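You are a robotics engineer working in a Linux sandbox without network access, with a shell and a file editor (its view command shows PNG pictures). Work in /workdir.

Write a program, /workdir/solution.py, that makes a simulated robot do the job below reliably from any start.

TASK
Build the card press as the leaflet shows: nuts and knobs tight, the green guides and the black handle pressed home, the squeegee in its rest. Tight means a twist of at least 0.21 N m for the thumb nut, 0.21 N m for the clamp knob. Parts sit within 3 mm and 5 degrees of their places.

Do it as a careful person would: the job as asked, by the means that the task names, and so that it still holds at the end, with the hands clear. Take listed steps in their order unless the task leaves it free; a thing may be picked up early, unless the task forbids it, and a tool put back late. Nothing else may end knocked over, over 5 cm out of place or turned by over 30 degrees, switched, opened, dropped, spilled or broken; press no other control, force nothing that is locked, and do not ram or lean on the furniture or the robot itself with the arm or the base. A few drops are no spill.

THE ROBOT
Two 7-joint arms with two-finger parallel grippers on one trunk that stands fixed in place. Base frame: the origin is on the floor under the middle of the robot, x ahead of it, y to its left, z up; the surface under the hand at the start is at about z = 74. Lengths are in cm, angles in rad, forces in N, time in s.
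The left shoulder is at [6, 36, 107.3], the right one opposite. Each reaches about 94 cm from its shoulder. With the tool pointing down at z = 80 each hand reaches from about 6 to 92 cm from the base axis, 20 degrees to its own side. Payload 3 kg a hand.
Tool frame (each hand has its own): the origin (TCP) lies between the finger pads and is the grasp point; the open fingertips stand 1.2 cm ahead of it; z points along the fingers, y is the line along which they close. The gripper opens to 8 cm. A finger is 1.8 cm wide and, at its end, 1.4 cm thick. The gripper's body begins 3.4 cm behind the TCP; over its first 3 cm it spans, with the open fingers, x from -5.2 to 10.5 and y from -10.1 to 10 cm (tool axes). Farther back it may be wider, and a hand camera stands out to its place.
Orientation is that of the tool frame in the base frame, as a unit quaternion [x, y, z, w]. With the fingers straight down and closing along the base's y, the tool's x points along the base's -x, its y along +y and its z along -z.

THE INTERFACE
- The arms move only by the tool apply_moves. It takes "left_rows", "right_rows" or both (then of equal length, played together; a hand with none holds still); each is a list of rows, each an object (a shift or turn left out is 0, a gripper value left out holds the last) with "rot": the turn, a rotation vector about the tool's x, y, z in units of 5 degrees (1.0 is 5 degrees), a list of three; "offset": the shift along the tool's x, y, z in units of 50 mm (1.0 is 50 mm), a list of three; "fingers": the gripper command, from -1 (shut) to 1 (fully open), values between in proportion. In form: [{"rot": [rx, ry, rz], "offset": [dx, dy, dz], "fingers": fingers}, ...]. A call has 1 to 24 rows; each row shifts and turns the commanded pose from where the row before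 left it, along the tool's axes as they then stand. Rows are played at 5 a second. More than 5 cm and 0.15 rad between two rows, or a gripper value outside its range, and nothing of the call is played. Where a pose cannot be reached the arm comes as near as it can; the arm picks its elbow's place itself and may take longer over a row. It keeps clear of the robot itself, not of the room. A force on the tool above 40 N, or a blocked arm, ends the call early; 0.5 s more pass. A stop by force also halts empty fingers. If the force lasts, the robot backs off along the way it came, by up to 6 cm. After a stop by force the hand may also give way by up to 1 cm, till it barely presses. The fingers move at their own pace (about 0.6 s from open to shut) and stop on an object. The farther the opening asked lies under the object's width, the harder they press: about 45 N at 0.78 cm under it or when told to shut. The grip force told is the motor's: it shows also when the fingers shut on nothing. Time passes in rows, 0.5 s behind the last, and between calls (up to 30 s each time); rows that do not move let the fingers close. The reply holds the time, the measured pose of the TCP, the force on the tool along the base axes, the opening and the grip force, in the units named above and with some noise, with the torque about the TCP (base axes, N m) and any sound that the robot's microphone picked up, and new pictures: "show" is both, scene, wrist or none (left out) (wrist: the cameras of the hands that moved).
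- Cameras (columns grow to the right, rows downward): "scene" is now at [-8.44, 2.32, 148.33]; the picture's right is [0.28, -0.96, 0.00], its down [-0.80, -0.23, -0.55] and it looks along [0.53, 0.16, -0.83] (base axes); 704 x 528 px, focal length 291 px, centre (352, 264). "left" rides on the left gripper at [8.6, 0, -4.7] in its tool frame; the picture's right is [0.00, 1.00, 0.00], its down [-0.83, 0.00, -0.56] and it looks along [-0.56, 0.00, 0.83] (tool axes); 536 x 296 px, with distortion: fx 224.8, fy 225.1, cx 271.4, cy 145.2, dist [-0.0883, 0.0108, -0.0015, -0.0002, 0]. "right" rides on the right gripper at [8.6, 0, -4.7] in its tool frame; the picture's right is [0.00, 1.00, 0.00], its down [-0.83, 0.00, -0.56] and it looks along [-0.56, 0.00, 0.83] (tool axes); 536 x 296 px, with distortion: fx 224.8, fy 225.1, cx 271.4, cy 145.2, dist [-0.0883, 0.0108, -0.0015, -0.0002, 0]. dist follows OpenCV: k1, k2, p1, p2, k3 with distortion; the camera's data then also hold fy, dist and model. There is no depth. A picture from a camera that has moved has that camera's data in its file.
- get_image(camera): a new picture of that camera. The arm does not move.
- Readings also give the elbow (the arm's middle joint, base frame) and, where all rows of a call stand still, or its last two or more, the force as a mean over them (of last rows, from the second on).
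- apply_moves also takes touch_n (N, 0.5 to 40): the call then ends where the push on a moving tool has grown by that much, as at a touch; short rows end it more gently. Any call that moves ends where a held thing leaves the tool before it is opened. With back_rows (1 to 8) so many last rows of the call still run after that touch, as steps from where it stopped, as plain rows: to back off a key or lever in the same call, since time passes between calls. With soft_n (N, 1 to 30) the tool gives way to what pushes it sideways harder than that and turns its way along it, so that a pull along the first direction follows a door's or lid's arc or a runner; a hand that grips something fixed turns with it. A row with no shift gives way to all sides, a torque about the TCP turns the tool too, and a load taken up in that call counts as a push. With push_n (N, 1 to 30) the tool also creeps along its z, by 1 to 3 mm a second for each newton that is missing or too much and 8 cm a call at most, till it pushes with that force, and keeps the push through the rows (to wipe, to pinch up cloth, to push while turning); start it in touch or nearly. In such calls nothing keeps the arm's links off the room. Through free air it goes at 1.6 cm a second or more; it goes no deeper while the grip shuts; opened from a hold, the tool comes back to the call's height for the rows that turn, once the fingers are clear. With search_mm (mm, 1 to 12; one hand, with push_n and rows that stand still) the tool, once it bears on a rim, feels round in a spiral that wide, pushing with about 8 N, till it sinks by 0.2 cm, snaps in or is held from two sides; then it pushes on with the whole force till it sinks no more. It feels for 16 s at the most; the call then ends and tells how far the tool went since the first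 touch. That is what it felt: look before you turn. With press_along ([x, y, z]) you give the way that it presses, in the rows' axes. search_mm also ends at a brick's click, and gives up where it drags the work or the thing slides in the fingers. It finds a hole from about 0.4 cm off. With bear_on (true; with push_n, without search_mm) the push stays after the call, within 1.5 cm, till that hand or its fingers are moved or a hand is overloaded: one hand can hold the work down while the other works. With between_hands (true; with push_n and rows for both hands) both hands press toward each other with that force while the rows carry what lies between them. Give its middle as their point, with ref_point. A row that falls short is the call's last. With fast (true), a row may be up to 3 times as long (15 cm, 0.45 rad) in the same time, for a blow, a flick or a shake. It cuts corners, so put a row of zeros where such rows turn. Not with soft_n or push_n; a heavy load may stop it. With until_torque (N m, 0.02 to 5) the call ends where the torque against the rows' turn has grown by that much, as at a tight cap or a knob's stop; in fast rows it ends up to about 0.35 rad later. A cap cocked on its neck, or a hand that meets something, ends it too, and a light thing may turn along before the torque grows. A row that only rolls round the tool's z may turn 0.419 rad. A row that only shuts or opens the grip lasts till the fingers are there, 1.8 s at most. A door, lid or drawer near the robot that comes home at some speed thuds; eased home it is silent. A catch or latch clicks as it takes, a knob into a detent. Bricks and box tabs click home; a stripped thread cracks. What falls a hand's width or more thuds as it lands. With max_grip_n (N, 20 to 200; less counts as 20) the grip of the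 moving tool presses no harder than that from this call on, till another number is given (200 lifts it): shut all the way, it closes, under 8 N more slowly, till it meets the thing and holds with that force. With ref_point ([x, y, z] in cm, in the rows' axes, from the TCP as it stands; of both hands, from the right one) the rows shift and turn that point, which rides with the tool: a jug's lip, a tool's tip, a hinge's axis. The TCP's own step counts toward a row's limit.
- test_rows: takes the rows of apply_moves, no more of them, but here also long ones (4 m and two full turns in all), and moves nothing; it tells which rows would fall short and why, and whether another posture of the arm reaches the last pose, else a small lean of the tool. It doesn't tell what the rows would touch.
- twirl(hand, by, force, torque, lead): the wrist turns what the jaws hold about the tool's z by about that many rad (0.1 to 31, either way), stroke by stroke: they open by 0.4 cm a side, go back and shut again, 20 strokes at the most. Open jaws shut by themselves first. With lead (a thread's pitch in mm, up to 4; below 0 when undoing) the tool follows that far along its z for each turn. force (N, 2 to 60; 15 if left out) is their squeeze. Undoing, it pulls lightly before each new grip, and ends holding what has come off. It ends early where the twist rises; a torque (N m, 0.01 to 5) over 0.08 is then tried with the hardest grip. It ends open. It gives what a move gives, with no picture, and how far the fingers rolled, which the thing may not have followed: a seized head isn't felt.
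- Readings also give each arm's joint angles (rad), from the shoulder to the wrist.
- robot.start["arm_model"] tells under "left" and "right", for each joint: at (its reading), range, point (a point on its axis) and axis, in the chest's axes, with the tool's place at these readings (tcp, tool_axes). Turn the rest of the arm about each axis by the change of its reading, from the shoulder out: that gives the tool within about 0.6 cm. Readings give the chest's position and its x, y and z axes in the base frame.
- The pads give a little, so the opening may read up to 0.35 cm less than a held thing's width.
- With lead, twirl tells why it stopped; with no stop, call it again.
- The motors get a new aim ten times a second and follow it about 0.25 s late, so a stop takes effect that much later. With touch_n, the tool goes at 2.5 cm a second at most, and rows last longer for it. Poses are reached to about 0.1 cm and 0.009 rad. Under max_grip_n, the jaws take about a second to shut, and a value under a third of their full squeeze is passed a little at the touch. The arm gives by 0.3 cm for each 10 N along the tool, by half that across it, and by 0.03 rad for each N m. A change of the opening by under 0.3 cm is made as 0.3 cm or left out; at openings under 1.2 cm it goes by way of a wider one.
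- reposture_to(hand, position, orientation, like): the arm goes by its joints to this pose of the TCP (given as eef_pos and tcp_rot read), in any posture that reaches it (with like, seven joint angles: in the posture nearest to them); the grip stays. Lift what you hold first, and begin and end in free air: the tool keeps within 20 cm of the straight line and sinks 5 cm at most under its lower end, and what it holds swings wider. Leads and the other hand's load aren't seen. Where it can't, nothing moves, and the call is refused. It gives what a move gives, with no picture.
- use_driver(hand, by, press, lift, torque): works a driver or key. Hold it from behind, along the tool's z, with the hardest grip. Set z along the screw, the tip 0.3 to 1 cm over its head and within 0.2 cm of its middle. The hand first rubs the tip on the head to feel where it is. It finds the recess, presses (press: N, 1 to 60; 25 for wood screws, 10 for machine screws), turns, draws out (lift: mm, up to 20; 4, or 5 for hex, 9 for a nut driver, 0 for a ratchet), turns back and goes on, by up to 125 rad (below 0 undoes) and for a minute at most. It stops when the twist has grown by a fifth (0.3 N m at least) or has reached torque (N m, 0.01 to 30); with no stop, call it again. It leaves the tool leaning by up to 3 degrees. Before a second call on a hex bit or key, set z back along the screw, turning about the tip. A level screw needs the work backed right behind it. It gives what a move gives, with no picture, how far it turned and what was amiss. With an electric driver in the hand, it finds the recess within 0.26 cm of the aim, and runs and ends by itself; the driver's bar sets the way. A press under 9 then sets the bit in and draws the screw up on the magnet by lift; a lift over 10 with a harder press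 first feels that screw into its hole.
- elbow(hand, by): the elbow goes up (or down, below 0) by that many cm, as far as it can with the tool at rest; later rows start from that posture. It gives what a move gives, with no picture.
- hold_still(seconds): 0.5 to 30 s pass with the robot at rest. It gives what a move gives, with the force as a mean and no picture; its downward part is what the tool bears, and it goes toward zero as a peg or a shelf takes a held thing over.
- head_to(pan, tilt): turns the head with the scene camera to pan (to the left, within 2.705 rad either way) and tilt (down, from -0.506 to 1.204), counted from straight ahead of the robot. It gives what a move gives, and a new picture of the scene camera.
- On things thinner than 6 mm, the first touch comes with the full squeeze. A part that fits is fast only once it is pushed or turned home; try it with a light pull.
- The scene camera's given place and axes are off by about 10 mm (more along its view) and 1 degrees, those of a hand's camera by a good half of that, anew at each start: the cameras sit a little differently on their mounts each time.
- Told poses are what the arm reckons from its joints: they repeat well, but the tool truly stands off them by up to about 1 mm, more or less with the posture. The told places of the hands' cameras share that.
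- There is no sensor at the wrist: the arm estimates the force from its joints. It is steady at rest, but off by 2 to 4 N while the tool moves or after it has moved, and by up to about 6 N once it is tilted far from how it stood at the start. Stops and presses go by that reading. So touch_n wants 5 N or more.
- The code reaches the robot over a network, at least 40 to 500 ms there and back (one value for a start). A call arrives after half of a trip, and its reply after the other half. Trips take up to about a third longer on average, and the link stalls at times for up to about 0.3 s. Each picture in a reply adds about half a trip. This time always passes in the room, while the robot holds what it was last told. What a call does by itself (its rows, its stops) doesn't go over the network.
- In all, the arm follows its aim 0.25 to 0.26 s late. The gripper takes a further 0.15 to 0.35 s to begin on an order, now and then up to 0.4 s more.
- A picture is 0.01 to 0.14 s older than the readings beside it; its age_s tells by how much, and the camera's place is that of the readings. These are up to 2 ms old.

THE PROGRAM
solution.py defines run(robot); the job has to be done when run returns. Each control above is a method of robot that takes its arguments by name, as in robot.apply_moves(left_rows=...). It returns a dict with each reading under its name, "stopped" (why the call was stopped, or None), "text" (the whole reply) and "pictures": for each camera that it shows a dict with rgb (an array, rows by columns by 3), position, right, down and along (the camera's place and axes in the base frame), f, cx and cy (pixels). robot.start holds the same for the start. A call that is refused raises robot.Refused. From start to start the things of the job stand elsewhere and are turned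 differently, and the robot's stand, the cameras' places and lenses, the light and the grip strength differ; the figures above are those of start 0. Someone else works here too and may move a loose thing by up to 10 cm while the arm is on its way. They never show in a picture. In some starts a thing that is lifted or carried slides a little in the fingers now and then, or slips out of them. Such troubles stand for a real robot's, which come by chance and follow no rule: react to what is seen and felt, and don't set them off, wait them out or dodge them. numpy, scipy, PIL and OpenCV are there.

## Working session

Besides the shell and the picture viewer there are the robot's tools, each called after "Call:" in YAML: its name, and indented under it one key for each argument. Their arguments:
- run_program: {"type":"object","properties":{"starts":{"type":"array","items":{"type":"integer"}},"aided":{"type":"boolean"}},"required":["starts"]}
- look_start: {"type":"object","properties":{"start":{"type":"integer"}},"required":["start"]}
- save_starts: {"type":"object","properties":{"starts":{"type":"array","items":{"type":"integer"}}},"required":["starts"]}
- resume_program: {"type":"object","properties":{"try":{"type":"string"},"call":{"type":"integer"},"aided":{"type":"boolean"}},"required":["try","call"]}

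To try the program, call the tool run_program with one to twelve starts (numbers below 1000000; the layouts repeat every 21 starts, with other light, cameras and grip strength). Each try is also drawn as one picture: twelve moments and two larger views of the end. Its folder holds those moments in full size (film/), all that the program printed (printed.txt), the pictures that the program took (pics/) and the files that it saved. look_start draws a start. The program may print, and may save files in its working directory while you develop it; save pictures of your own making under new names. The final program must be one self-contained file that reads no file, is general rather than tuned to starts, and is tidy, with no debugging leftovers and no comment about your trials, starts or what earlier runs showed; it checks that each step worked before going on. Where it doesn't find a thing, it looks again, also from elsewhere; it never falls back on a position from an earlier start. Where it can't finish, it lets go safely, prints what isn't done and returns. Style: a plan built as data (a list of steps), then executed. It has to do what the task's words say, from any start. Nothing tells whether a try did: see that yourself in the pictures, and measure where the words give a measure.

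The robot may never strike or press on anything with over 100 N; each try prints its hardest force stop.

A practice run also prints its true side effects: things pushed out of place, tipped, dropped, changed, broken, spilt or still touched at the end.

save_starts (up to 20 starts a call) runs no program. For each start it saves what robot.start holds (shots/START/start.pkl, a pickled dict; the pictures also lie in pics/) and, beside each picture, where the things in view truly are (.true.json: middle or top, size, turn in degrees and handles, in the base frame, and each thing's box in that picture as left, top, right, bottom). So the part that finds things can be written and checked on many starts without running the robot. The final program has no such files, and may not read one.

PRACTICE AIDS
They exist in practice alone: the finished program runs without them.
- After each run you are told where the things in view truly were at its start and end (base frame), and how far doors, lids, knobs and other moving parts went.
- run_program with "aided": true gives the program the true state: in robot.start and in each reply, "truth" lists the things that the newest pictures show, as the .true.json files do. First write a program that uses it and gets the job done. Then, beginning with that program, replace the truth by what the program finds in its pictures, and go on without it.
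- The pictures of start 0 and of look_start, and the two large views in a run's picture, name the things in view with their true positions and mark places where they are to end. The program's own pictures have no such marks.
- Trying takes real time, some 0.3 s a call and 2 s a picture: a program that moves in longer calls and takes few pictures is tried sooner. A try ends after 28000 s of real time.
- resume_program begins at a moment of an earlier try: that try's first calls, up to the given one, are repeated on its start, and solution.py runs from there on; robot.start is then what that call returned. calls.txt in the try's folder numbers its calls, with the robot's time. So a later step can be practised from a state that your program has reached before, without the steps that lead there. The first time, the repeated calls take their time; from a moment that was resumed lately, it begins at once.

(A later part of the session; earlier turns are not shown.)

Call:
run_program:
  starts: [317,336,337,340,342,346,347,349,352,355]
  aided: true

```text
start 317: the program ran to its end; ended at 1947 s after 679 calls; force stops 0; side effects: none; picture: runs/031_start317/film.png
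truly, at the start (base frame, cm): bearing block middle [43.7, -6.8, 75.9], turned -168.0 degrees; bearing cover middle [56.0, -35.8, 74.4], turned -84.0 degrees; bearing block middle [39.9, -16.9, 75.9], turned 171.0 degrees; bearing cover middle [46.5, -25.0, 75.3], turned -90.0 degrees; hinge beam middle [36.5, 42.0, 77.1], turned -90.0 degrees; small screen middle [57.8, 48.6, 76.3], turned -176.0 degrees; clamp bar middle [56.0, -16.0, 75.3], turned -90.0 degrees; card squeegee middle [30.0, 42.0, 77.8], turned -90.0 degrees; thumb nut middle [34.8, -5.7, 75.6], turned 46.0 degrees; thumb nut middle [49.1, -7.5, 75.6], turned 178.0 degrees; clamp knob middle [65.2, -19.3, 74.9], turned -114.0 degrees; clamp knob middle [61.6, -11.8, 74.9], turned 126.0 degrees; screen guide middle [35.2, -11.4, 76.0], turned -2.0 degrees; screen guide middle [32.1, -36.5, 75.1], turned -63.0 degrees; screen guide middle [33.1, -31.3, 75.1], turned -120.0 degrees; screen guide middle [38.5, -31.7, 75.1], turned 152.0 degrees
truly, at the end (base frame, cm): bearing block middle [53.9, 2.4, 77.9], turned 90.0 degrees; bearing cover middle [54.0, 23.4, 79.3], turned 90.0 degrees; bearing block middle [54.0, 23.4, 77.9], turned 90.0 degrees; bearing cover middle [54.0, 2.5, 79.3], turned -90.0 degrees; hinge beam middle [51.6, 13.0, 79.1], turned -90.0 degrees; small screen middle [42.5, 13.1, 78.7], turned -90.0 degrees; clamp bar middle [51.4, 13.0, 79.3], turned -90.0 degrees; card squeegee middle [30.4, 13.0, 79.8], turned 90.0 degrees; thumb nut middle [56.0, 23.5, 80.5], turned -165.0 degrees; thumb nut middle [56.0, 2.5, 80.5], turned -85.0 degrees; clamp knob middle [51.4, 18.5, 80.7], turned 9.0 degrees; clamp knob middle [51.4, 7.5, 80.7], turned 155.0 degrees; screen guide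 middle [37.9, 22.8, 77.4], turned 43.0 degrees; screen guide middle [33.7, 18.5, 77.4], turned -4.0 degrees; screen guide middle [37.9, 3.2, 77.4], turned 112.0 degrees; screen guide middle [33.7, 7.5, 77.4], turned 172.0 degrees
Setback: the handle has shifted in the fingers
The card press is built.

start 336: the program ran to its end; ended at 1904 s after 640 calls; force stops 0; side effects: none; picture: runs/031_start336/film.png
truly, at the start (base frame, cm): bearing block middle [66.0, 12.5, 75.4], turned 0.0 degrees; bearing cover middle [51.4, -21.8, 75.0], turned 18.0 degrees; bearing block middle [51.5, -3.0, 75.9], turned -90.0 degrees; bearing cover middle [57.7, -19.7, 75.3], turned -13.0 degrees; hinge beam middle [41.5, 52.0, 77.1], turned -90.0 degrees; small screen middle [59.8, 60.8, 76.3], turned 119.0 degrees; clamp bar middle [61.0, -6.0, 75.3], turned -90.0 degrees; card squeegee middle [35.0, 52.0, 77.8], turned -90.0 degrees; thumb nut middle [50.8, 3.7, 75.6], turned 5.0 degrees; thumb nut middle [32.8, -0.1, 75.6], turned -38.0 degrees; clamp knob middle [37.5, -18.4, 75.8], turned 109.0 degrees; clamp knob middle [48.6, -8.7, 75.8], turned -62.0 degrees; screen guide middle [30.5, 23.3, 75.1], turned -154.0 degrees; screen guide middle [31.2, -22.6, 75.1], turned -159.0 degrees; screen guide middle [66.6, -5.5, 75.1], turned 129.0 degrees; screen guide middle [29.8, -14.5, 75.3], turned -176.0 degrees
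truly, at the end (base frame, cm): bearing block middle [58.9, 33.5, 77.9], turned -91.0 degrees; bearing cover middle [58.8, 33.6, 79.3], turned 90.0 degrees; bearing block middle [58.9, 12.5, 77.9], turned -90.0 degrees; bearing cover middle [58.9, 12.6, 79.3], turned 90.0 degrees; hinge beam middle [56.6, 23.1, 79.1], turned -90.0 degrees; small screen middle [47.6, 23.1, 78.7], turned -90.0 degrees; clamp bar middle [56.3, 23.0, 79.3], turned -90.0 degrees; card squeegee middle [35.5, 23.1, 79.8], turned 90.0 degrees; thumb nut middle [61.0, 12.5, 80.5], turned 14.0 degrees; thumb nut middle [61.0, 33.5, 80.5], turned -35.0 degrees; clamp knob middle [56.4, 28.6, 80.7], turned 164.0 degrees; clamp knob middle [56.4, 17.6, 80.7], turned -97.0 degrees; screen guide middle [38.7, 28.5, 77.4], turned 117.0 degrees; screen guide middle [38.7, 17.5, 77.4], turned 174.0 degrees; screen guide middle [42.9, 13.2, 77.4], turned 3.0 degrees; screen guide middle [42.9, 32.8, 77.4], turned -144.0 degrees
The card press is built.

start 337: the program ran to its end; ended at 1962 s after 648 calls; force stops 0; side effects: none; picture: runs/031_start337/film.png
truly, at the start (base frame, cm): bearing block middle [51.5, -7.0, 75.9], turned -90.0 degrees; bearing cover middle [61.2, -13.1, 75.3], turned 100.0 degrees; bearing block middle [51.5, -13.0, 75.9], turned -90.0 degrees; bearing cover middle [45.7, -37.1, 74.4], turned 41.0 degrees; hinge beam middle [41.5, 42.0, 77.1], turned -90.0 degrees; small screen middle [56.0, 38.6, 76.3], turned -74.0 degrees; clamp bar middle [63.0, -26.6, 75.3], turned 44.0 degrees; card squeegee middle [33.6, 48.7, 77.6], turned 83.0 degrees; thumb nut middle [61.2, -7.4, 75.6], turned 76.0 degrees; thumb nut middle [43.3, -7.1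, 75.6], turned -93.0 degrees; clamp knob middle [31.1, -19.4, 75.1], turned -127.0 degrees; clamp knob middle [49.1, -34.9, 74.9], turned -159.0 degrees; screen guide middle [32.9, -8.5, 76.2], turned 16.0 degrees; screen guide middle [41.4, -17.8, 76.0], turned 73.0 degrees; screen guide middle [34.3, -27.1, 76.0], turned 154.0 degrees; screen guide middle [33.2, -31.8, 75.1], turned 172.0 degrees
truly, at the end (base frame, cm): bearing block middle [59.0, 2.5, 77.9], turned 90.0 degrees; bearing cover middle [58.9, 2.5, 79.3], turned -90.0 degrees; bearing block middle [58.9, 23.6, 77.9], turned -90.0 degrees; bearing cover middle [58.9, 23.5, 79.3], turned 90.0 degrees; hinge beam middle [56.6, 12.9, 79.1], turned -90.0 degrees; small screen middle [47.5, 12.9, 78.7], turned -90.0 degrees; clamp bar middle [56.3, 12.9, 79.3], turned 90.0 degrees; card squeegee middle [35.5, 13.1, 79.8], turned -90.0 degrees; thumb nut middle [61.1, 2.5, 80.5], turned -35.0 degrees; thumb nut middle [61.0, 23.5, 80.5], turned -76.0 degrees; clamp knob middle [56.4, 7.4, 80.7], turned 88.0 degrees; clamp knob middle [56.4, 18.4, 80.7], turned 17.0 degrees; screen guide middle [42.9, 22.8, 77.4], turned -10.0 degrees; screen guide middle [38.7, 18.5, 77.4], turned -119.0 degrees; screen guide middle [43.0, 3.2, 77.4], turned -167.0 degrees; screen guide middle [38.8, 7.5, 77.4], turned -150.0 degrees
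The card press is built.

start 340: the program ran to its end; ended at 1799 s after 583 calls; force stops 0; side effects: none; picture: runs/031_start340/film.png
truly, at the start (base frame, cm): bearing block middle [61.5, 3.0, 75.9], turned -90.0 degrees; bearing cover middle [70.9, -18.7, 75.3], turned 176.0 degrees; bearing block middle [63.5, -3.4, 75.9], turned 164.0 degrees; bearing cover middle [55.2, -25.5, 74.4], turned -72.0 degrees; hinge beam middle [52.1, 57.2, 77.1], turned 93.0 degrees; small screen middle [71.2, 56.7, 76.3], turned -171.0 degrees; clamp bar middle [76.8, -4.2, 75.2], turned 170.0 degrees; card squeegee middle [45.0, 52.0, 77.8], turned -90.0 degrees; thumb nut middle [53.0, 5.0, 75.6], turned -90.0 degrees; thumb nut middle [56.9, -1.0, 75.6], turned -92.0 degrees; clamp knob middle [54.6, -10.4, 75.8], turned 49.0 degrees; clamp knob middle [65.4, -19.2, 75.8], turned 158.0 degrees; screen guide middle [39.8, 24.7, 75.1], turned -138.0 degrees; screen guide middle [42.9, -2.2, 76.2], turned 1.0 degrees; screen guide middle [61.8, -10.9, 76.0], turned 115.0 degrees; screen guide middle [77.9, -18.5, 75.1], turned 10.0 degrees
truly, at the end (base frame, cm): bearing block middle [69.0, 12.5, 77.9], turned 90.0 degrees; bearing cover middle [69.0, 33.5, 79.3], turned 90.0 degrees; bearing block middle [68.9, 33.5, 77.9], turned -90.0 degrees; bearing cover middle [68.9, 12.4, 79.3], turned -90.0 degrees; hinge beam middle [66.5, 22.9, 79.1], turned -90.0 degrees; small screen middle [57.5, 22.8, 78.7], turned -90.0 degrees; clamp bar middle [66.3, 22.9, 79.3], turned -90.0 degrees; card squeegee middle [45.4, 22.9, 79.8], turned -90.0 degrees; thumb nut middle [71.0, 33.5, 80.5], turned -98.0 degrees; thumb nut middle [71.0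, 12.5, 80.5], turned -108.0 degrees; clamp knob middle [66.3, 17.4, 80.7], turned -155.0 degrees; clamp knob middle [66.3, 28.4, 80.7], turned 132.0 degrees; screen guide middle [52.9, 13.2, 77.4], turned 40.0 degrees; screen guide middle [52.9, 32.8, 77.4], turned -170.0 degrees; screen guide middle [48.7, 28.5, 77.4], turned -148.0 degrees; screen guide middle [48.7, 17.5, 77.4], turned 149.0 degrees
The card press is built.

start 342: the program ran to its end; ended at 2215 s after 705 calls; force stops 1, the hardest at 45 N; side effects: none; picture: runs/031_start342/film.png
truly, at the start (base frame, cm): bearing block middle [53.3, 1.7, 75.9], turned 87.0 degrees; bearing cover middle [47.7, -16.6, 75.3], turned -16.0 degrees; bearing block middle [41.1, -27.3, 75.0], turned -80.0 degrees; bearing cover middle [28.5, -26.1, 75.1], turned -28.0 degrees; hinge beam middle [36.5, 47.0, 77.1], turned -90.0 degrees; small screen middle [51.0, 47.0, 76.3], turned -90.0 degrees; clamp bar middle [60.5, -11.9, 75.3], turned -143.0 degrees; card squeegee middle [30.0, 47.0, 77.8], turned -90.0 degrees; thumb nut middle [26.1, -5.0, 74.9], turned 111.0 degrees; thumb nut middle [42.6, -6.1, 75.6], turned -101.0 degrees; clamp knob middle [37.0, -14.5, 75.8], turned 53.0 degrees; clamp knob middle [47.6, -26.8, 75.3], turned -5.0 degrees; screen guide middle [25.1, 2.6, 75.3], turned 130.0 degrees; screen guide middle [28.1, -14.9, 76.0], turned 167.0 degrees; screen guide middle [48.6, -9.8, 76.0], turned 16.0 degrees; screen guide middle [31.0, -19.7, 76.8], turned -90.0 degrees
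truly, at the end (base frame, cm): bearing block middle [53.9, 7.5, 77.9], turned 90.0 degrees; bearing cover middle [54.0, 28.5, 79.3], turned 91.0 degrees; bearing block middle [53.9, 28.5, 77.9], turned -90.0 degrees; bearing cover middle [53.9, 7.4, 79.3], turned -90.0 degrees; hinge beam middle [51.5, 18.0, 79.1], turned -90.0 degrees; small screen middle [42.5, 17.9, 78.7], turned -90.0 degrees; clamp bar middle [51.3, 18.0, 79.3], turned -90.0 degrees; card squeegee middle [30.5, 18.1, 79.8], turned 90.0 degrees; thumb nut middle [56.0, 28.5, 80.5], turned 93.0 degrees; thumb nut middle [56.0, 7.5, 80.5], turned -93.0 degrees; clamp knob middle [51.3, 12.5, 80.7], turned -16.0 degrees; clamp knob middle [51.3, 23.5, 80.7], turned 108.0 degrees; screen guide middle [33.7, 23.5, 77.4], turned 117.0 degrees; screen guide middle [37.9, 8.2, 77.4], turned -104.0 degrees; screen guide middle [33.7, 12.5, 77.4], turned -2.0 degrees; screen guide middle [37.9, 27.8, 77.4], turned 58.0 degrees
Setback: the block is not in the fingers
Setback: the cover is not in the fingers
The card press is built.

start 346: the program ran to its end; ended at 1309 s after 527 calls; force stops 0; side effects: none; picture: runs/031_start346/film.png
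truly, at the start (base frame, cm): bearing block middle [45.3, 3.9, 75.9], turned -6.0 degrees; bearing cover middle [51.0, -10.3, 75.3], turned 176.0 degrees; bearing block middle [69.8, -8.7, 75.0], turned 139.0 degrees; bearing cover middle [50.0, -18.5, 75.3], turned -146.0 degrees; hinge beam middle [36.5, 52.0, 77.1], turned -90.0 degrees; small screen middle [53.5, 55.9, 76.3], turned -162.0 degrees; clamp bar middle [56.0, -6.0, 75.3], turned -90.0 degrees; card squeegee middle [30.0, 52.0, 77.8], turned -90.0 degrees; thumb nut middle [26.2, 2.2, 75.2], turned 157.0 degrees; thumb nut middle [38.0, -0.5, 75.6], turned -90.0 degrees; clamp knob middle [39.0, -27.5, 74.9], turned -83.0 degrees; clamp knob middle [27.6, -3.0, 75.8], turned -89.0 degrees; screen guide middle [50.8, 2.3, 76.0], turned -78.0 degrees; screen guide middle [62.6, -14.1, 75.3], turned 2.0 degrees; screen guide middle [24.7, -8.8, 75.1], turned 142.0 degrees; screen guide middle [48.4, -4.6, 76.0], turned -94.0 degrees
truly, at the end (base frame, cm): bearing block middle [53.9, 12.6, 77.9], turned -90.0 degrees; bearing cover middle [51.0, -10.3, 75.3], turned 176.0 degrees; bearing block middle [53.9, 33.5, 77.9], turned 90.0 degrees; bearing cover middle [50.0, -18.5, 75.3], turned -146.0 degrees; hinge beam middle [36.5, 52.0, 77.1], turned -90.0 degrees; small screen middle [53.5, 55.9, 76.3], turned -162.0 degrees; clamp bar middle [56.0, -6.0, 75.3], turned -90.0 degrees; card squeegee middle [30.0, 52.0, 77.8], turned -90.0 degrees; thumb nut middle [26.1, 2.2, 75.1], turned 155.0 degrees; thumb nut middle [38.0, -0.5, 75.6], turned -90.0 degrees; clamp knob middle [39.0, -27.5, 74.9], turned -83.0 degrees; clamp knob middle [27.6, -3.0, 75.8], turned -89.0 degrees; screen guide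 middle [51.1, 2.4, 76.0], turned -44.0 degrees; screen guide middle [62.6, -14.1, 75.3], turned 2.0 degrees; screen guide middle [24.7, -8.8, 75.1], turned 142.0 degrees; screen guide middle [48.8, -4.6, 76.0], turned -60.0 degrees
Setback: the beam does not lie as it seemed to
Setback: the beam does not lie as it seemed to
Setback: the beam does not lie as it seemed to
Setback: the beam does not lie as it seemed to
Setback: the beam does not lie as it seemed to
Setback: the beam does not lie as it seemed to
Setback: the beam does not lie as it seemed to
Setback: the beam does not lie as it seemed to
Setback: the beam does not lie as it seemed to
Setback: the beam does not lie as it seemed to
Not done: beam, cover, cover, nut, nut, guide, guide, guide, guide, screen, bar, knob, knob, handle, squeegee

start 347: the program ran to its end; ended at 1920 s after 621 calls; force stops 0; side effects: none; picture: runs/031_start347/film.png
truly, at the start (base frame, cm): bearing block middle [54.2, 6.4, 75.9], turned 87.0 degrees; bearing cover middle [53.9, -7.5, 75.3], turned -176.0 degrees; bearing block middle [42.5, -8.0, 75.9], turned -115.0 degrees; bearing cover middle [78.5, -4.9, 74.4], turned -19.0 degrees; hinge beam middle [41.5, 52.0, 77.1], turned -90.0 degrees; small screen middle [63.4, 57.6, 76.3], turned -87.0 degrees; clamp bar middle [61.0, -6.0, 75.3], turned -90.0 degrees; card squeegee middle [35.0, 52.0, 77.8], turned -90.0 degrees; thumb nut middle [53.7, 1.5, 75.6], turned 93.0 degrees; thumb nut middle [66.0, -1.4, 74.9], turned 86.0 degrees; clamp knob middle [61.2, -24.0, 74.9], turned -4.0 degrees; clamp knob middle [30.0, -18.2, 74.9], turned -102.0 degrees; screen guide middle [33.2, 3.4, 76.0], turned -56.0 degrees; screen guide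 middle [43.9, -14.7, 76.0], turned -22.0 degrees; screen guide middle [52.0, -23.2, 75.1], turned 143.0 degrees; screen guide middle [37.7, -21.7, 75.1], turned -19.0 degrees
truly, at the end (base frame, cm): bearing block middle [58.9, 33.4, 77.9], turned 90.0 degrees; bearing cover middle [58.8, 12.5, 79.3], turned 90.0 degrees; bearing block middle [58.9, 12.5, 77.9], turned 90.0 degrees; bearing cover middle [59.0, 33.5, 79.3], turned -90.0 degrees; hinge beam middle [56.6, 22.9, 79.1], turned -90.0 degrees; small screen middle [47.6, 22.9, 78.7], turned -91.0 degrees; clamp bar middle [56.3, 22.9, 79.3], turned -90.0 degrees; card squeegee middle [35.4, 23.2, 79.8], turned 90.0 degrees; thumb nut middle [61.0, 12.5, 80.5], turned -141.0 degrees; thumb nut middle [61.1, 33.5, 80.5], turned 9.0 degrees; clamp knob middle [56.4, 28.4, 80.7], turned -5.0 degrees; clamp knob middle [56.4, 17.4, 80.7], turned -99.0 degrees; screen guide middle [42.9, 13.2, 77.4], turned 171.0 degrees; screen guide middle [43.0, 32.8, 77.4], turned 167.0 degrees; screen guide middle [38.8, 28.5, 77.4], turned -165.0 degrees; screen guide middle [38.7, 17.5, 77.4], turned 158.0 degrees
The card press is built.

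start 349: the program ran to its end; ended at 1995 s after 633 calls; force stops 0; side effects: none; picture: runs/031_start349/film.png
truly, at the start (base frame, cm): bearing block middle [52.0, 5.6, 75.9], turned -64.0 degrees; bearing cover middle [55.8, -12.8, 75.3], turned 13.0 degrees; bearing block middle [67.1, -1.0, 75.4], turned -14.0 degrees; bearing cover middle [44.8, -21.2, 74.4], turned 3.0 degrees; hinge beam middle [41.5, 57.0, 77.1], turned -90.0 degrees; small screen middle [59.5, 60.9, 76.3], turned 160.0 degrees; clamp bar middle [61.0, -1.0, 75.3], turned -90.0 degrees; card squeegee middle [30.1, 48.6, 76.7], turned 95.0 degrees; thumb nut middle [43.0, 10.0, 75.6], turned -90.0 degrees; thumb nut middle [30.5, 11.0, 74.7], turned -46.0 degrees; clamp knob middle [29.9, -4.8, 74.9], turned -66.0 degrees; clamp knob middle [32.5, -19.9, 74.9], turned -101.0 degrees; screen guide middle [42.7, 5.1, 76.0], turned -34.0 degrees; screen guide middle [50.6, -9.8, 76.0], turned -167.0 degrees; screen guide middle [51.1, -5.3, 76.0], turned -102.0 degrees; screen guide middle [30.8, -11.8, 75.1], turned -80.0 degrees
truly, at the end (base frame, cm): bearing block middle [59.0, 17.4, 77.9], turned 90.0 degrees; bearing cover middle [59.0, 38.5, 79.3], turned 90.0 degrees; bearing block middle [58.9, 38.6, 77.9], turned 90.0 degrees; bearing cover middle [58.9, 17.5, 79.3], turned 90.0 degrees; hinge beam middle [56.6, 28.1, 79.1], turned -90.0 degrees; small screen middle [47.6, 28.1, 78.7], turned -90.0 degrees; clamp bar middle [56.3, 28.2, 79.3], turned -89.0 degrees; card squeegee middle [35.4, 28.0, 79.8], turned -90.0 degrees; thumb nut middle [61.0, 17.5, 80.5], turned -166.0 degrees; thumb nut middle [61.0, 38.5, 80.5], turned 117.0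 degrees; clamp knob middle [56.3, 33.6, 80.7], turned -63.0 degrees; clamp knob middle [56.4, 22.6, 80.7], turned 138.0 degrees; screen guide middle [42.9, 37.8, 77.4], turned -102.0 degrees; screen guide middle [38.7, 22.5, 77.4], turned -113.0 degrees; screen guide middle [42.9, 18.2, 77.4], turned 5.0 degrees; screen guide middle [38.7, 33.5, 77.4], turned -175.0 degrees
Setback: the fingers met something on the way to the guide
The card press is built.

start 352: the program ran to its end; ended at 2307 s after 846 calls; force stops 0; side effects: none; picture: runs/031_start352/film.png
truly, at the start (base frame, cm): bearing block middle [61.5, -7.0, 75.9], turned -90.0 degrees; bearing cover middle [54.0, -38.9, 74.4], turned -90.0 degrees; bearing block middle [74.7, -13.6, 75.9], turned -98.0 degrees; bearing cover middle [61.5, -25.0, 75.3], turned -90.0 degrees; hinge beam middle [51.5, 42.0, 77.1], turned -90.0 degrees; small screen middle [66.0, 42.0, 76.3], turned -90.0 degrees; clamp bar middle [74.4, -20.5, 75.3], turned 170.0 degrees; card squeegee middle [45.0, 42.0, 77.8], turned -90.0 degrees; thumb nut middle [54.6, -9.9, 75.6], turned -6.0 degrees; thumb nut middle [74.6, -8.1, 75.6], turned 123.0 degrees; clamp knob middle [81.7, -30.4, 74.9], turned -152.0 degrees; clamp knob middle [57.1, -18.2, 75.8], turned 148.0 degrees; screen guide middle [40.4, 22.8, 75.1], turned -161.0 degrees; screen guide middle [61.9, -33.0, 75.1], turned -177.0 degrees; screen guide middle [54.6, -35.3, 75.1], turned -124.0 degrees; screen guide middle [40.4, -21.7, 75.3], turned -162.0 degrees
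truly, at the end (base frame, cm): bearing block middle [69.0, 23.5, 77.9], turned -90.0 degrees; bearing cover middle [68.9, 23.5, 79.3], turned -90.0 degrees; bearing block middle [68.9, 2.5, 77.9], turned -90.0 degrees; bearing cover middle [68.9, 2.5, 79.3], turned -90.0 degrees; hinge beam middle [66.6, 13.0, 79.1], turned -90.0 degrees; small screen middle [57.6, 13.0, 78.7], turned -90.0 degrees; clamp bar middle [66.3, 13.0, 79.3], turned 90.0 degrees; card squeegee middle [45.5, 13.0, 79.8], turned -90.0 degrees; thumb nut middle [71.0, 2.5, 80.5], turned 94.0 degrees; thumb nut middle [71.0, 23.5, 80.5], turned 121.0 degrees; clamp knob middle [66.4, 18.5, 80.7], turned 67.0 degrees; clamp knob middle [66.4, 7.5, 80.7], turned 148.0 degrees; screen guide middle [52.9, 3.2, 77.4], turned -92.0 degrees; screen guide middle [48.7, 7.5, 77.4], turned -168.0 degrees; screen guide middle [48.7, 18.5, 77.4], turned 27.0 degrees; screen guide middle [52.9, 22.8, 77.4], turned 133.0 degrees
Setback: the left hand did not get there: stopped in row 4 (left hand): the held thing left the tool; the commanded pose is now the measured one
Setback: the cover is not where it was
Setback: the right hand did not get there: stopped in row 5 (right hand): the held thing left the tool; the commanded pose is now the measured one
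Setback: the right hand did not get there: stopped in row 4 (right hand): the held thing left the tool; the commanded pose is now the measured one
The card press is built.

start 355: the program ran to its end; ended at 1892 s after 614 calls; force stops 0; side effects: none; picture: runs/031_start355/film.png
truly, at the start (base frame, cm): bearing block middle [45.1, 6.2, 75.9], turned -158.0 degrees; bearing cover middle [54.0, -17.4, 75.0], turned 169.0 degrees; bearing block middle [50.4, -0.7, 75.9], turned -173.0 degrees; bearing cover middle [38.6, -22.4, 74.4], turned -158.0 degrees; hinge beam middle [46.5, 57.0, 77.1], turned -90.0 degrees; small screen middle [66.1, 61.9, 76.3], turned 154.0 degrees; clamp bar middle [71.0, -3.4, 75.2], turned -5.0 degrees; card squeegee middle [40.0, 57.0, 77.8], turned -90.0 degrees; thumb nut middle [68.5, 6.9, 75.6], turned -69.0 degrees; thumb nut middle [35.7, 19.2, 74.9], turned 149.0 degrees; clamp knob middle [35.8, -5.8, 75.0], turned 166.0 degrees; clamp knob middle [36.1, 1.8, 75.0], turned -168.0 degrees; screen guide middle [38.0, 9.7, 76.0], turned 25.0 degrees; screen guide middle [45.2, -6.7, 76.0], turned 82.0 degrees; screen guide middle [34.9, -12.4, 75.1], turned -126.0 degrees; screen guide middle [58.4, -10.3, 76.0], turned -178.0 degrees
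truly, at the end (base frame, cm): bearing block middle [63.9, 38.4, 77.9], turned -90.0 degrees; bearing cover middle [63.9, 38.4, 79.3], turned -90.0 degrees; bearing block middle [63.8, 17.4, 77.9], turned -90.0 degrees; bearing cover middle [63.8, 17.4, 79.3], turned -90.0 degrees; hinge beam middle [61.4, 27.8, 79.1], turned -90.0 degrees; small screen middle [52.4, 27.8, 78.7], turned -90.0 degrees; clamp bar middle [61.2, 27.8, 79.3], turned -90.0 degrees; card squeegee middle [40.4, 27.9, 79.8], turned -90.0 degrees; thumb nut middle [65.9, 17.4, 80.5], turned 164.0 degrees; thumb nut middle [66.0, 38.4, 80.5], turned -26.0 degrees; clamp knob middle [61.2, 22.3, 80.7], turned -130.0 degrees; clamp knob middle [61.2, 33.3, 80.7], turned -20.0 degrees; screen guide middle [47.9, 37.8, 77.4], turned 121.0 degrees; screen guide middle [47.9, 18.2, 77.4], turned -52.0 degrees; screen guide middle [43.7, 22.5, 77.4], turned -22.0 degrees; screen guide middle [43.7, 33.5, 77.4], turned 43.0 degrees
The card press is built.
```

```bash
cd /workdir/src; grep "measure beam\|follow\|plan beam" ../runs/031_start346/log.txt | cut -c1-220 | head -30; grep -n "follow" h_skill.py; cat t21.py; grep -h "bar off" ../runs/031_*/log.txt | cut -c1-140
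```

```text
[71 170 488] follow [ 0.   -0.01  0.    0.    0.   -0.1 ]
[96 239 538] follow [ 0.05 -0.04 -0.05 -0.    0.    0.08]
[113 281 595] plan beam [37.53 52.07 75.83] tilt 0.0/-106 yaw -0.1 -> left cost 4.2 direct 0.1 grasp [0.   0.   1.55] off 0 w 4.0 tooltilt 0 yaw -90
[113 281 595] plan beam [37.53 52.07 75.83] tilt 0.0/-106 yaw -0.1 -> left cost 4.2 direct 0.1 grasp [0.   0.   1.55] off 0 w 4.0 tooltilt 0 yaw -90
[118 294 604] measure beam 0.65 [0.61 0.6 ] [37.37 52.32 75.95] tilt 0.0/-28 yaw 0.1 moved [-0.15  0.25  0.11] mid [36.27 52.32 77.15]
[118 294 604] plan beam [37.37 52.32 75.95] tilt 0.0/-28 yaw 0.1 -> left cost 4.2 direct 0.1 grasp [0.   0.   1.55] off 0 w 4.0 tooltilt 0 yaw -90
[120 299 608] measure beam 0.5 [0.61 0.59 0.1 ] [37.37 52.31 75.95] tilt 0.0/55 yaw 0.1 moved [ 0.   -0.01  0.01] mid [36.27 52.31 77.15]
[120 299 608] follow [ 0.   -0.01  0.01 -0.   -0.   -0.01]
[158 368 709] plan beam [37.54 52.12 75.9 ] tilt 0.0/-92 yaw 0.0 -> left cost 4.1 direct 0.1 grasp [0.   0.   1.55] off 0 w 4.0 tooltilt 0 yaw -90
[158 368 709] plan beam [37.54 52.12 75.9 ] tilt 0.0/-92 yaw 0.0 -> left cost 4.1 direct 0.1 grasp [0.   0.   1.55] off 0 w 4.0 tooltilt 0 yaw -90
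[163 409 729] measure beam 0.66 [0.64 0.59] [37.41 52.36 75.97] tilt 0.0/-62 yaw 0.0 moved [-0.14  0.24  0.07] mid [36.31 52.36 77.17]
[163 409 729] plan beam [37.41 52.36 75.97] tilt 0.0/-62 yaw 0.0 -> left cost 4.1 direct 0.1 grasp [0.   0.   1.55] off 0 w 4.0 tooltilt 0 yaw -90
[165 413 733] measure beam 0.52 [0.64 0.59 0.12] [37.41 52.35 75.98] tilt 0.0/48 yaw 0.0 moved [ 0.   -0.01  0.01] mid [36.31 52.35 77.18]
[165 413 733] follow [ 0.   -0.01  0.01 -0.   -0.    0.  ]
[203 483 807] plan beam [37.55 52.13 75.85] tilt 0.0/-84 yaw 0.1 -> left cost 4.1 direct 0.1 grasp [0.   0.   1.55] off 0 w 4.0 tooltilt 0 yaw -90
[203 483 807] plan beam [37.55 52.13 75.85] tilt 0.0/-84 yaw 0.1 -> left cost 4.1 direct 0.1 grasp [0.   0.   1.55] off 0 w 4.0 tooltilt 0 yaw -90
[208 524 826] measure beam 0.67 [0.66 0.6 ] [37.41 52.33 75.97] tilt 0.0/-23 yaw 0.0 moved [-0.14  0.19  0.12] mid [36.31 52.33 77.17]
[208 524 826] plan beam [37.41 52.33 75.97] tilt 0.0/-23 yaw 0.0 -> left cost 4.1 direct 0.1 grasp [0.   0.   1.55] off 0 w 4.0 tooltilt 0 yaw -90
[210 528 829] measure beam 0.53 [0.66 0.59 0.12] [37.41 52.32 75.98] tilt 0.0/66 yaw 0.0 moved [ 0.   -0.    0.01] mid [36.31 52.32 77.18]
[210 528 830] follow [ 0.   -0.    0.01 -0.   -0.    0.01]
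[248 597 904] plan beam [37.55 52.12 75.83] tilt 0.0/-99 yaw 0.1 -> left cost 4.1 direct 0.1 grasp [0.   0.   1.55] off 0 w 4.0 tooltilt 0 yaw -90
[248 597 905] plan beam [37.55 52.12 75.83] tilt 0.0/-99 yaw 0.1 -> left cost 4.1 direct 0.1 grasp [0.   0.   1.55] off 0 w 4.0 tooltilt 0 yaw -90
[252 636 921] measure beam 0.65 [0.64 0.5 ] [37.41 52.34 75.97] tilt 0.0/-50 yaw 0.1 moved [-0.14  0.22  0.13] mid [36.31 52.33 77.17]
[252 636 921] plan beam [37.41 52.34 75.97] tilt 0.0/-50 yaw 0.1 -> left cost 4.1 direct 0.1 grasp [0.   0.   1.55] off 0 w 4.0 tooltilt 0 yaw -90
[254 641 924] measure beam 0.51 [0.64 0.48 0.11] [37.41 52.32 75.97] tilt 0.0/41 yaw 0.1 moved [ 0.   -0.01  0.01] mid [36.31 52.32 77.17]
[254 641 925] follow [ 0.   -0.01  0.01 -0.   -0.    0.  ]
[293 711 994] plan beam [37.56 52.12 75.9 ] tilt 0.0/-92 yaw 0.1 -> left cost 4.1 direct 0.1 grasp [0.   0.   1.55] off 0 w 4.0 tooltilt 0 yaw -90
[293 711 994] plan beam [37.56 52.12 75.9 ] tilt 0.0/-92 yaw 0.1 -> left cost 4.1 direct 0.1 grasp [0.   0.   1.55] off 0 w 4.0 tooltilt 0 yaw -90
[298 752 1011] measure beam 0.67 [0.66 0.58] [37.42 52.35 75.98] tilt 0.0/-60 yaw 0.1 moved [-0.14  0.22  0.08] mid [36.32 52.34 77.18]
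[298 752 1011] plan beam [37.42 52.35 75.98] tilt 0.0/-60 yaw 0.1 -> left cost 3.1 direct 0.1 grasp [0.  0.  1.7] off 0 w 4.0 tooltilt 0 yaw -90
94:        dbg('follow', change)
from t14 import *
import solution; solution.dbg = lambda *a: 0
ims = []
for a in sys.argv[1:]:
    run, call = a.split(':'); call = int(call)
    cks = [pickle.load(open(f, 'rb')) for f in glob.glob('/workdir/runs/%s/ck*.pkl' % run)]
    w = builder(run, max([c['number'] for c in cks if c['calls'] < call], default=0))
    for label, name, at, ns, score, c in pickle.load(open('/workdir/runs/%s/fits.pkl' % run, 'rb')):
        if c != call: continue
        kind = KINDS[name]; w.parts = [p for p in w.parts if p.kind is not kind or p.seated]; others = w.solids()
        for v in views(w, run, ns):
            pts = carry(at, kind.painted[0].roof(kind.paint, at[2, :3]) if kind.colour == "pale" else kind.paint)
            rgb = np.median(v.colours(pts, others), 0) / v.white; L = np.log(rgb + .02)
            print(a, name, v.n, v.hand, 'white', v.white.round(0), 'rgb', rgb, 'red %.2f blue %.2f' % (L[0] - L[1], L[2] - L[1]), 'col %.2f edge %.2f own %.2f' % (colour_score(kind, at, [v], others), edge_score(kind.shape, at, [v], others), edge_score(kind.shape, at, [v], others, True)))
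            ims.append(tag(cv2.resize(v.raw, None, fx=.7, fy=.7, interpolation=cv2.INTER_AREA), '%s v%d' % (name, v.n)))
grid(ims, 4, 'a')
[520 1510 1993] bar off -0.07 [51.3, 12.8, 79.3] [51.5, 12.9, 79.1] [42.4, 13.0, 78.7] [56.0, 2.5, 80.5] 155.0
[551 1718 2268] bar off -0.19 [51.3, 12.8, 79.3] [51.6, 12.8, 79.1] [42.5, 13.0, 78.7] [56.0, 23.5, 80.5] 9.0
[563 1737 2286] bar off 0.01 [51.4, 13.0, 79.3] [51.6, 13.0, 79.1] [42.5, 13.1, 78.7] [56.0, 23.5, 80.5] 9.0
[509 1492 1958] bar off -0.07 [56.3, 22.8, 79.3] [56.6, 22.8, 79.1] [47.6, 22.9, 78.7] [61.0, 12.5, 80.5] -98.0
[542 1709 2240] bar off -0.17 [56.3, 22.8, 79.3] [56.5, 22.8, 79.1] [47.6, 22.9, 78.7] [61.0, 33.5, 80.5] 164.0
[558 1742 2267] bar off -0.12 [56.3, 22.8, 79.3] [56.5, 22.9, 79.1] [47.6, 22.9, 78.7] [61.0, 33.5, 80.5] 164.0
[574 1774 2294] bar off -0.14 [56.3, 22.9, 79.3] [56.5, 22.9, 79.1] [47.6, 23.0, 78.7] [61.0, 33.5, 80.5] 163.0
[512 1500 2018] bar off 0.19 [56.4, 13.1, 79.3] [56.6, 13.1, 79.1] [47.5, 13.1, 78.7] [61.1, 2.5, 80.5] 88.0
[523 1519 2032] bar off -0.08 [56.4, 12.9, 79.3] [56.6, 12.9, 79.1] [47.5, 12.9, 78.7] [61.1, 2.5, 80.5] 88.0
[591 1837 2403] bar off -0.08 [56.3, 12.9, 79.3] [56.6, 12.9, 79.1] [47.5, 12.9, 78.7] [61.0, 23.5, 80.5] 17.0
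[479 1427 1968] bar off -0.04 [66.3, 23.0, 79.3] [66.5, 23.0, 79.1] [57.5, 22.9, 78.7] [71.0, 12.5, 80.5] -155.0
[530 1697 2317] bar off -0.04 [66.3, 22.9, 79.3] [66.5, 22.9, 79.1] [57.5, 22.8, 78.7] [71.0, 33.5, 80.5] 132.0
[595 1798 2235] bar off 0.12 [51.3, 18.1, 79.3] [51.5, 18.0, 79.1] [42.5, 17.9, 78.7] [56.0, 7.5, 80.5] -16.0
[646 2067 2572] bar off 0.07 [51.3, 18.0, 79.3] [51.5, 18.0, 79.1] [42.5, 17.9, 78.7] [56.0, 28.5, 80.5] 108.0
[493 1480 2028] bar off 0.11 [56.2, 23.0, 79.3] [56.5, 23.0, 79.1] [47.5, 23.0, 78.7] [61.0, 12.5, 80.5] -99.0
[562 1791 2382] bar off -0.02 [56.3, 22.9, 79.3] [56.5, 22.9, 79.1] [47.5, 22.9, 78.7] [61.1, 33.5, 80.5] -5.0
[527 1602 2051] bar off 0.08 [56.3, 28.0, 79.3] [56.5, 28.0, 79.1] [47.5, 28.0, 78.7] [61.0, 17.5, 80.5] 138.0
[558 1823 2350] bar off -0.13 [56.3, 28.0, 79.3] [56.5, 27.9, 79.1] [47.5, 28.0, 78.7] [61.0, 38.5, 80.5] -63.0
[570 1844 2368] bar off 0.06 [56.3, 28.2, 79.3] [56.5, 28.1, 79.1] [47.5, 28.1, 78.7] [61.0, 38.5, 80.5] -63.0
[731 1925 2387] bar off 0.06 [66.3, 13.0, 79.3] [66.6, 13.0, 79.1] [57.6, 13.1, 78.7] [71.0, 2.5, 80.5] 147.0
[780 2184 2708] bar off -0.14 [66.3, 12.9, 79.3] [66.6, 12.9, 79.1] [57.5, 13.1, 78.7] [71.0, 23.5, 80.5] 67.0
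[791 2203 2726] bar off 0.07 [66.3, 13.0, 79.3] [66.6, 13.0, 79.1] [57.5, 13.1, 78.7] [71.0, 23.5, 80.5] 67.0
[515 1543 2122] bar off -0.18 [61.2, 27.8, 79.3] [61.4, 27.8, 79.1] [52.5, 27.9, 78.7] [66.0, 17.4, 80.5] -130.0
[526 1561 2137] bar off -0.05 [61.2, 27.9, 79.3] [61.4, 28.0, 79.1] [52.4, 28.0, 78.7] [66.0, 17.4, 80.5] -130.0
[557 1773 2414] bar off -0.07 [61.2, 27.8, 79.3] [61.4, 27.8, 79.1] [52.5, 27.9, 78.7] [66.0, 38.4, 80.5] -20.0
```

```bash
cd /workdir/src; export OMP_NUM_THREADS=1 OPENBLAS_NUM_THREADS=1; python3 t21.py 031_start346:120 031_start346:165; grep "v[0-9]* \[" ../runs/031_start346/log.txt | awk '{n=substr($1,2)+0} n>=113 && n<=120' | cut -c1-150; grep -i "correction\|calib\|camera" ../runs/031_start346/log.txt | cut -c1-250 | head; cat t14.py | head -30
```

```text
031_start346:120 beam 47 left white [205. 204. 189.] rgb [0.24 0.25 0.27] red -0.03 blue 0.07 col 0.99 edge 0.61 own 0.61
031_start346:120 beam 48 left white [205. 204. 189.] rgb [0.55 0.56 0.59] red -0.02 blue 0.05 col 0.67 edge 0.59 own 0.59
031_start346:120 beam 49 left white [205. 204. 189.] rgb [0.4  0.41 0.44] red -0.03 blue 0.06 col 0.82 edge 0.10 own 0.10
031_start346:165 beam 68 left white [205. 204. 189.] rgb [0.25 0.26 0.28] red -0.04 blue 0.07 col 0.99 edge 0.64 own 0.64
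031_start346:165 beam 69 left white [205. 204. 189.] rgb [0.51 0.52 0.55] red -0.02 blue 0.05 col 0.77 edge 0.59 own 0.59
031_start346:165 beam 70 left white [205. 204. 189.] rgb [0.43 0.44 0.46] red -0.03 blue 0.04 col 0.79 edge 0.13 own 0.12
[113 281 594]     l 1  v46 [53.08 33.14 85.45] e [-0.03  0.   -0.04] [ 0.1  0.1 -0.1] F [ 0. -0.  1.] T [-0.15  0.    0.09] w 7.96 0 J45/14/-39
[116 289 601]     l 1  v47 [34.51 54.26 92.16] e [-0.02  0.01  0.  ] [-0.   0.1  0.1] F [ 1. -1.  1.] T [-0.06 -0.03 -0.09] w 7.96 0 J0/-22/-33
[118 294 604]     l 1  v48 [41.   55.25 91.52] e [0.05 0.05 0.04] [ 0.  -0.2  0.2] F [ 0. -0.  2.] T [-0.18  0.02 -0.01] w 7.96 0 J27/-16/-59
[120 299 607]     l 1  v49 [37.45 52.34 80.69] e [ 0.08  0.02 -0.01] [ 0.1 -0.3  0.2] F [-0. -0.  1.] T [-0.15 -0.1  -0.04] w 5.36 0 J23/10/-42
[28 58 35] calibrated [43.47 23.   76.92] tilt 0.0/-54 yaw -0.4 [4, 4, 4, 4, 4, 4, 4, 4, 4, 4, 4, 4] [0.77, 0.8, 0.91, 0.89, 0.59, 0.68, 0.81, 0.86, 0.93, 0.73, 0.84, 0.84] [-0.42  0.68  1.05 -0.58 -0.54 -0.31] [ 0.15 -0.3   0.15 -0.17 -0.8  -0.19]
[64 123 76] calibrated [43.47 23.06 76.9 ] tilt 0.0/-75 yaw 0.0 [4, 4, 4, 4, 4, 4, 4, 4, 4, 4, 4, 4, 4, 4, 0, 0, 0, 4, 0, 0, 0, 0, 0, 0, 0, 0, 3, 4, 4, 0] [0.81, 0.79, 0.9, 0.88, 0.61, 0.54, 0.82, 0.86, 0.93, 0.72, 0.82, 0.83, 0.79, 0.85, 0.79, 0.84,
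from off import *
import solution, time, resource, tracemalloc
class Fake:
    def __init__(s, k): s.start = pickle.load(open('/workdir/shots/%d/start.pkl' % k, 'rb'))
def builder(run, step):
    ck = pickle.load(open('/workdir/runs/%s/ck%s.pkl' % (run, step), 'rb'))
    w = Builder(Fake(int(run.split('start')[1]) % 21)); w.set_fixtures(ck['mat'], ck['leaflet']); w.set_base(ck['base'])
    w.parts = [Part(KINDS[n], p, l, s and PLAN[s - 1]) for n, p, l, s in ck['parts']]
    for a, d in zip(w.arms, ck['arms']): a.__dict__.update(d)
    w.ck = ck
    return w
def views(w, run, ns):
    vs = [loadview(run, n, [a.correction for a in w.arms]) for n in ns]
    for v in vs: v.white = w.arms[HANDS.index(v.hand)].white
    return vs
if __name__ == '__main__':
    print(resource.getrusage(0).ru_maxrss / 1e3)
    w = builder('018_start9', 4)
    at = [f for f in pickle.load(open('/workdir/runs/018_start9/fits.pkl', 'rb')) if f[5] == 542][0][2]
    t = time.time(); tracemalloc.start(); print(rough_grasp(w.arms, KINDS['cover'], at, w.heights())[0], time.time() - t, tracemalloc.get_traced_memory()[1] / 1e6, resource.getrusage(0).ru_maxrss / 1e3, len(FINGER_POINTS), len(PALM_POINTS))
    for n, k in KINDS.items():
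        tracemalloc.reset_peak(); t = time.time(); h = Handling(w, k, w.base @ [s for s in PLAN if s.name == n][0].place, w.heights()); h.first_grasp(pose([45, -10, 78]), w.heights())
        print(n, len(k.grasps) * len(k.symmetries), '%.1fs %.0fMB' % (time.time() - t, tracemalloc.get_traced_memory()[1] / 1e6))
```

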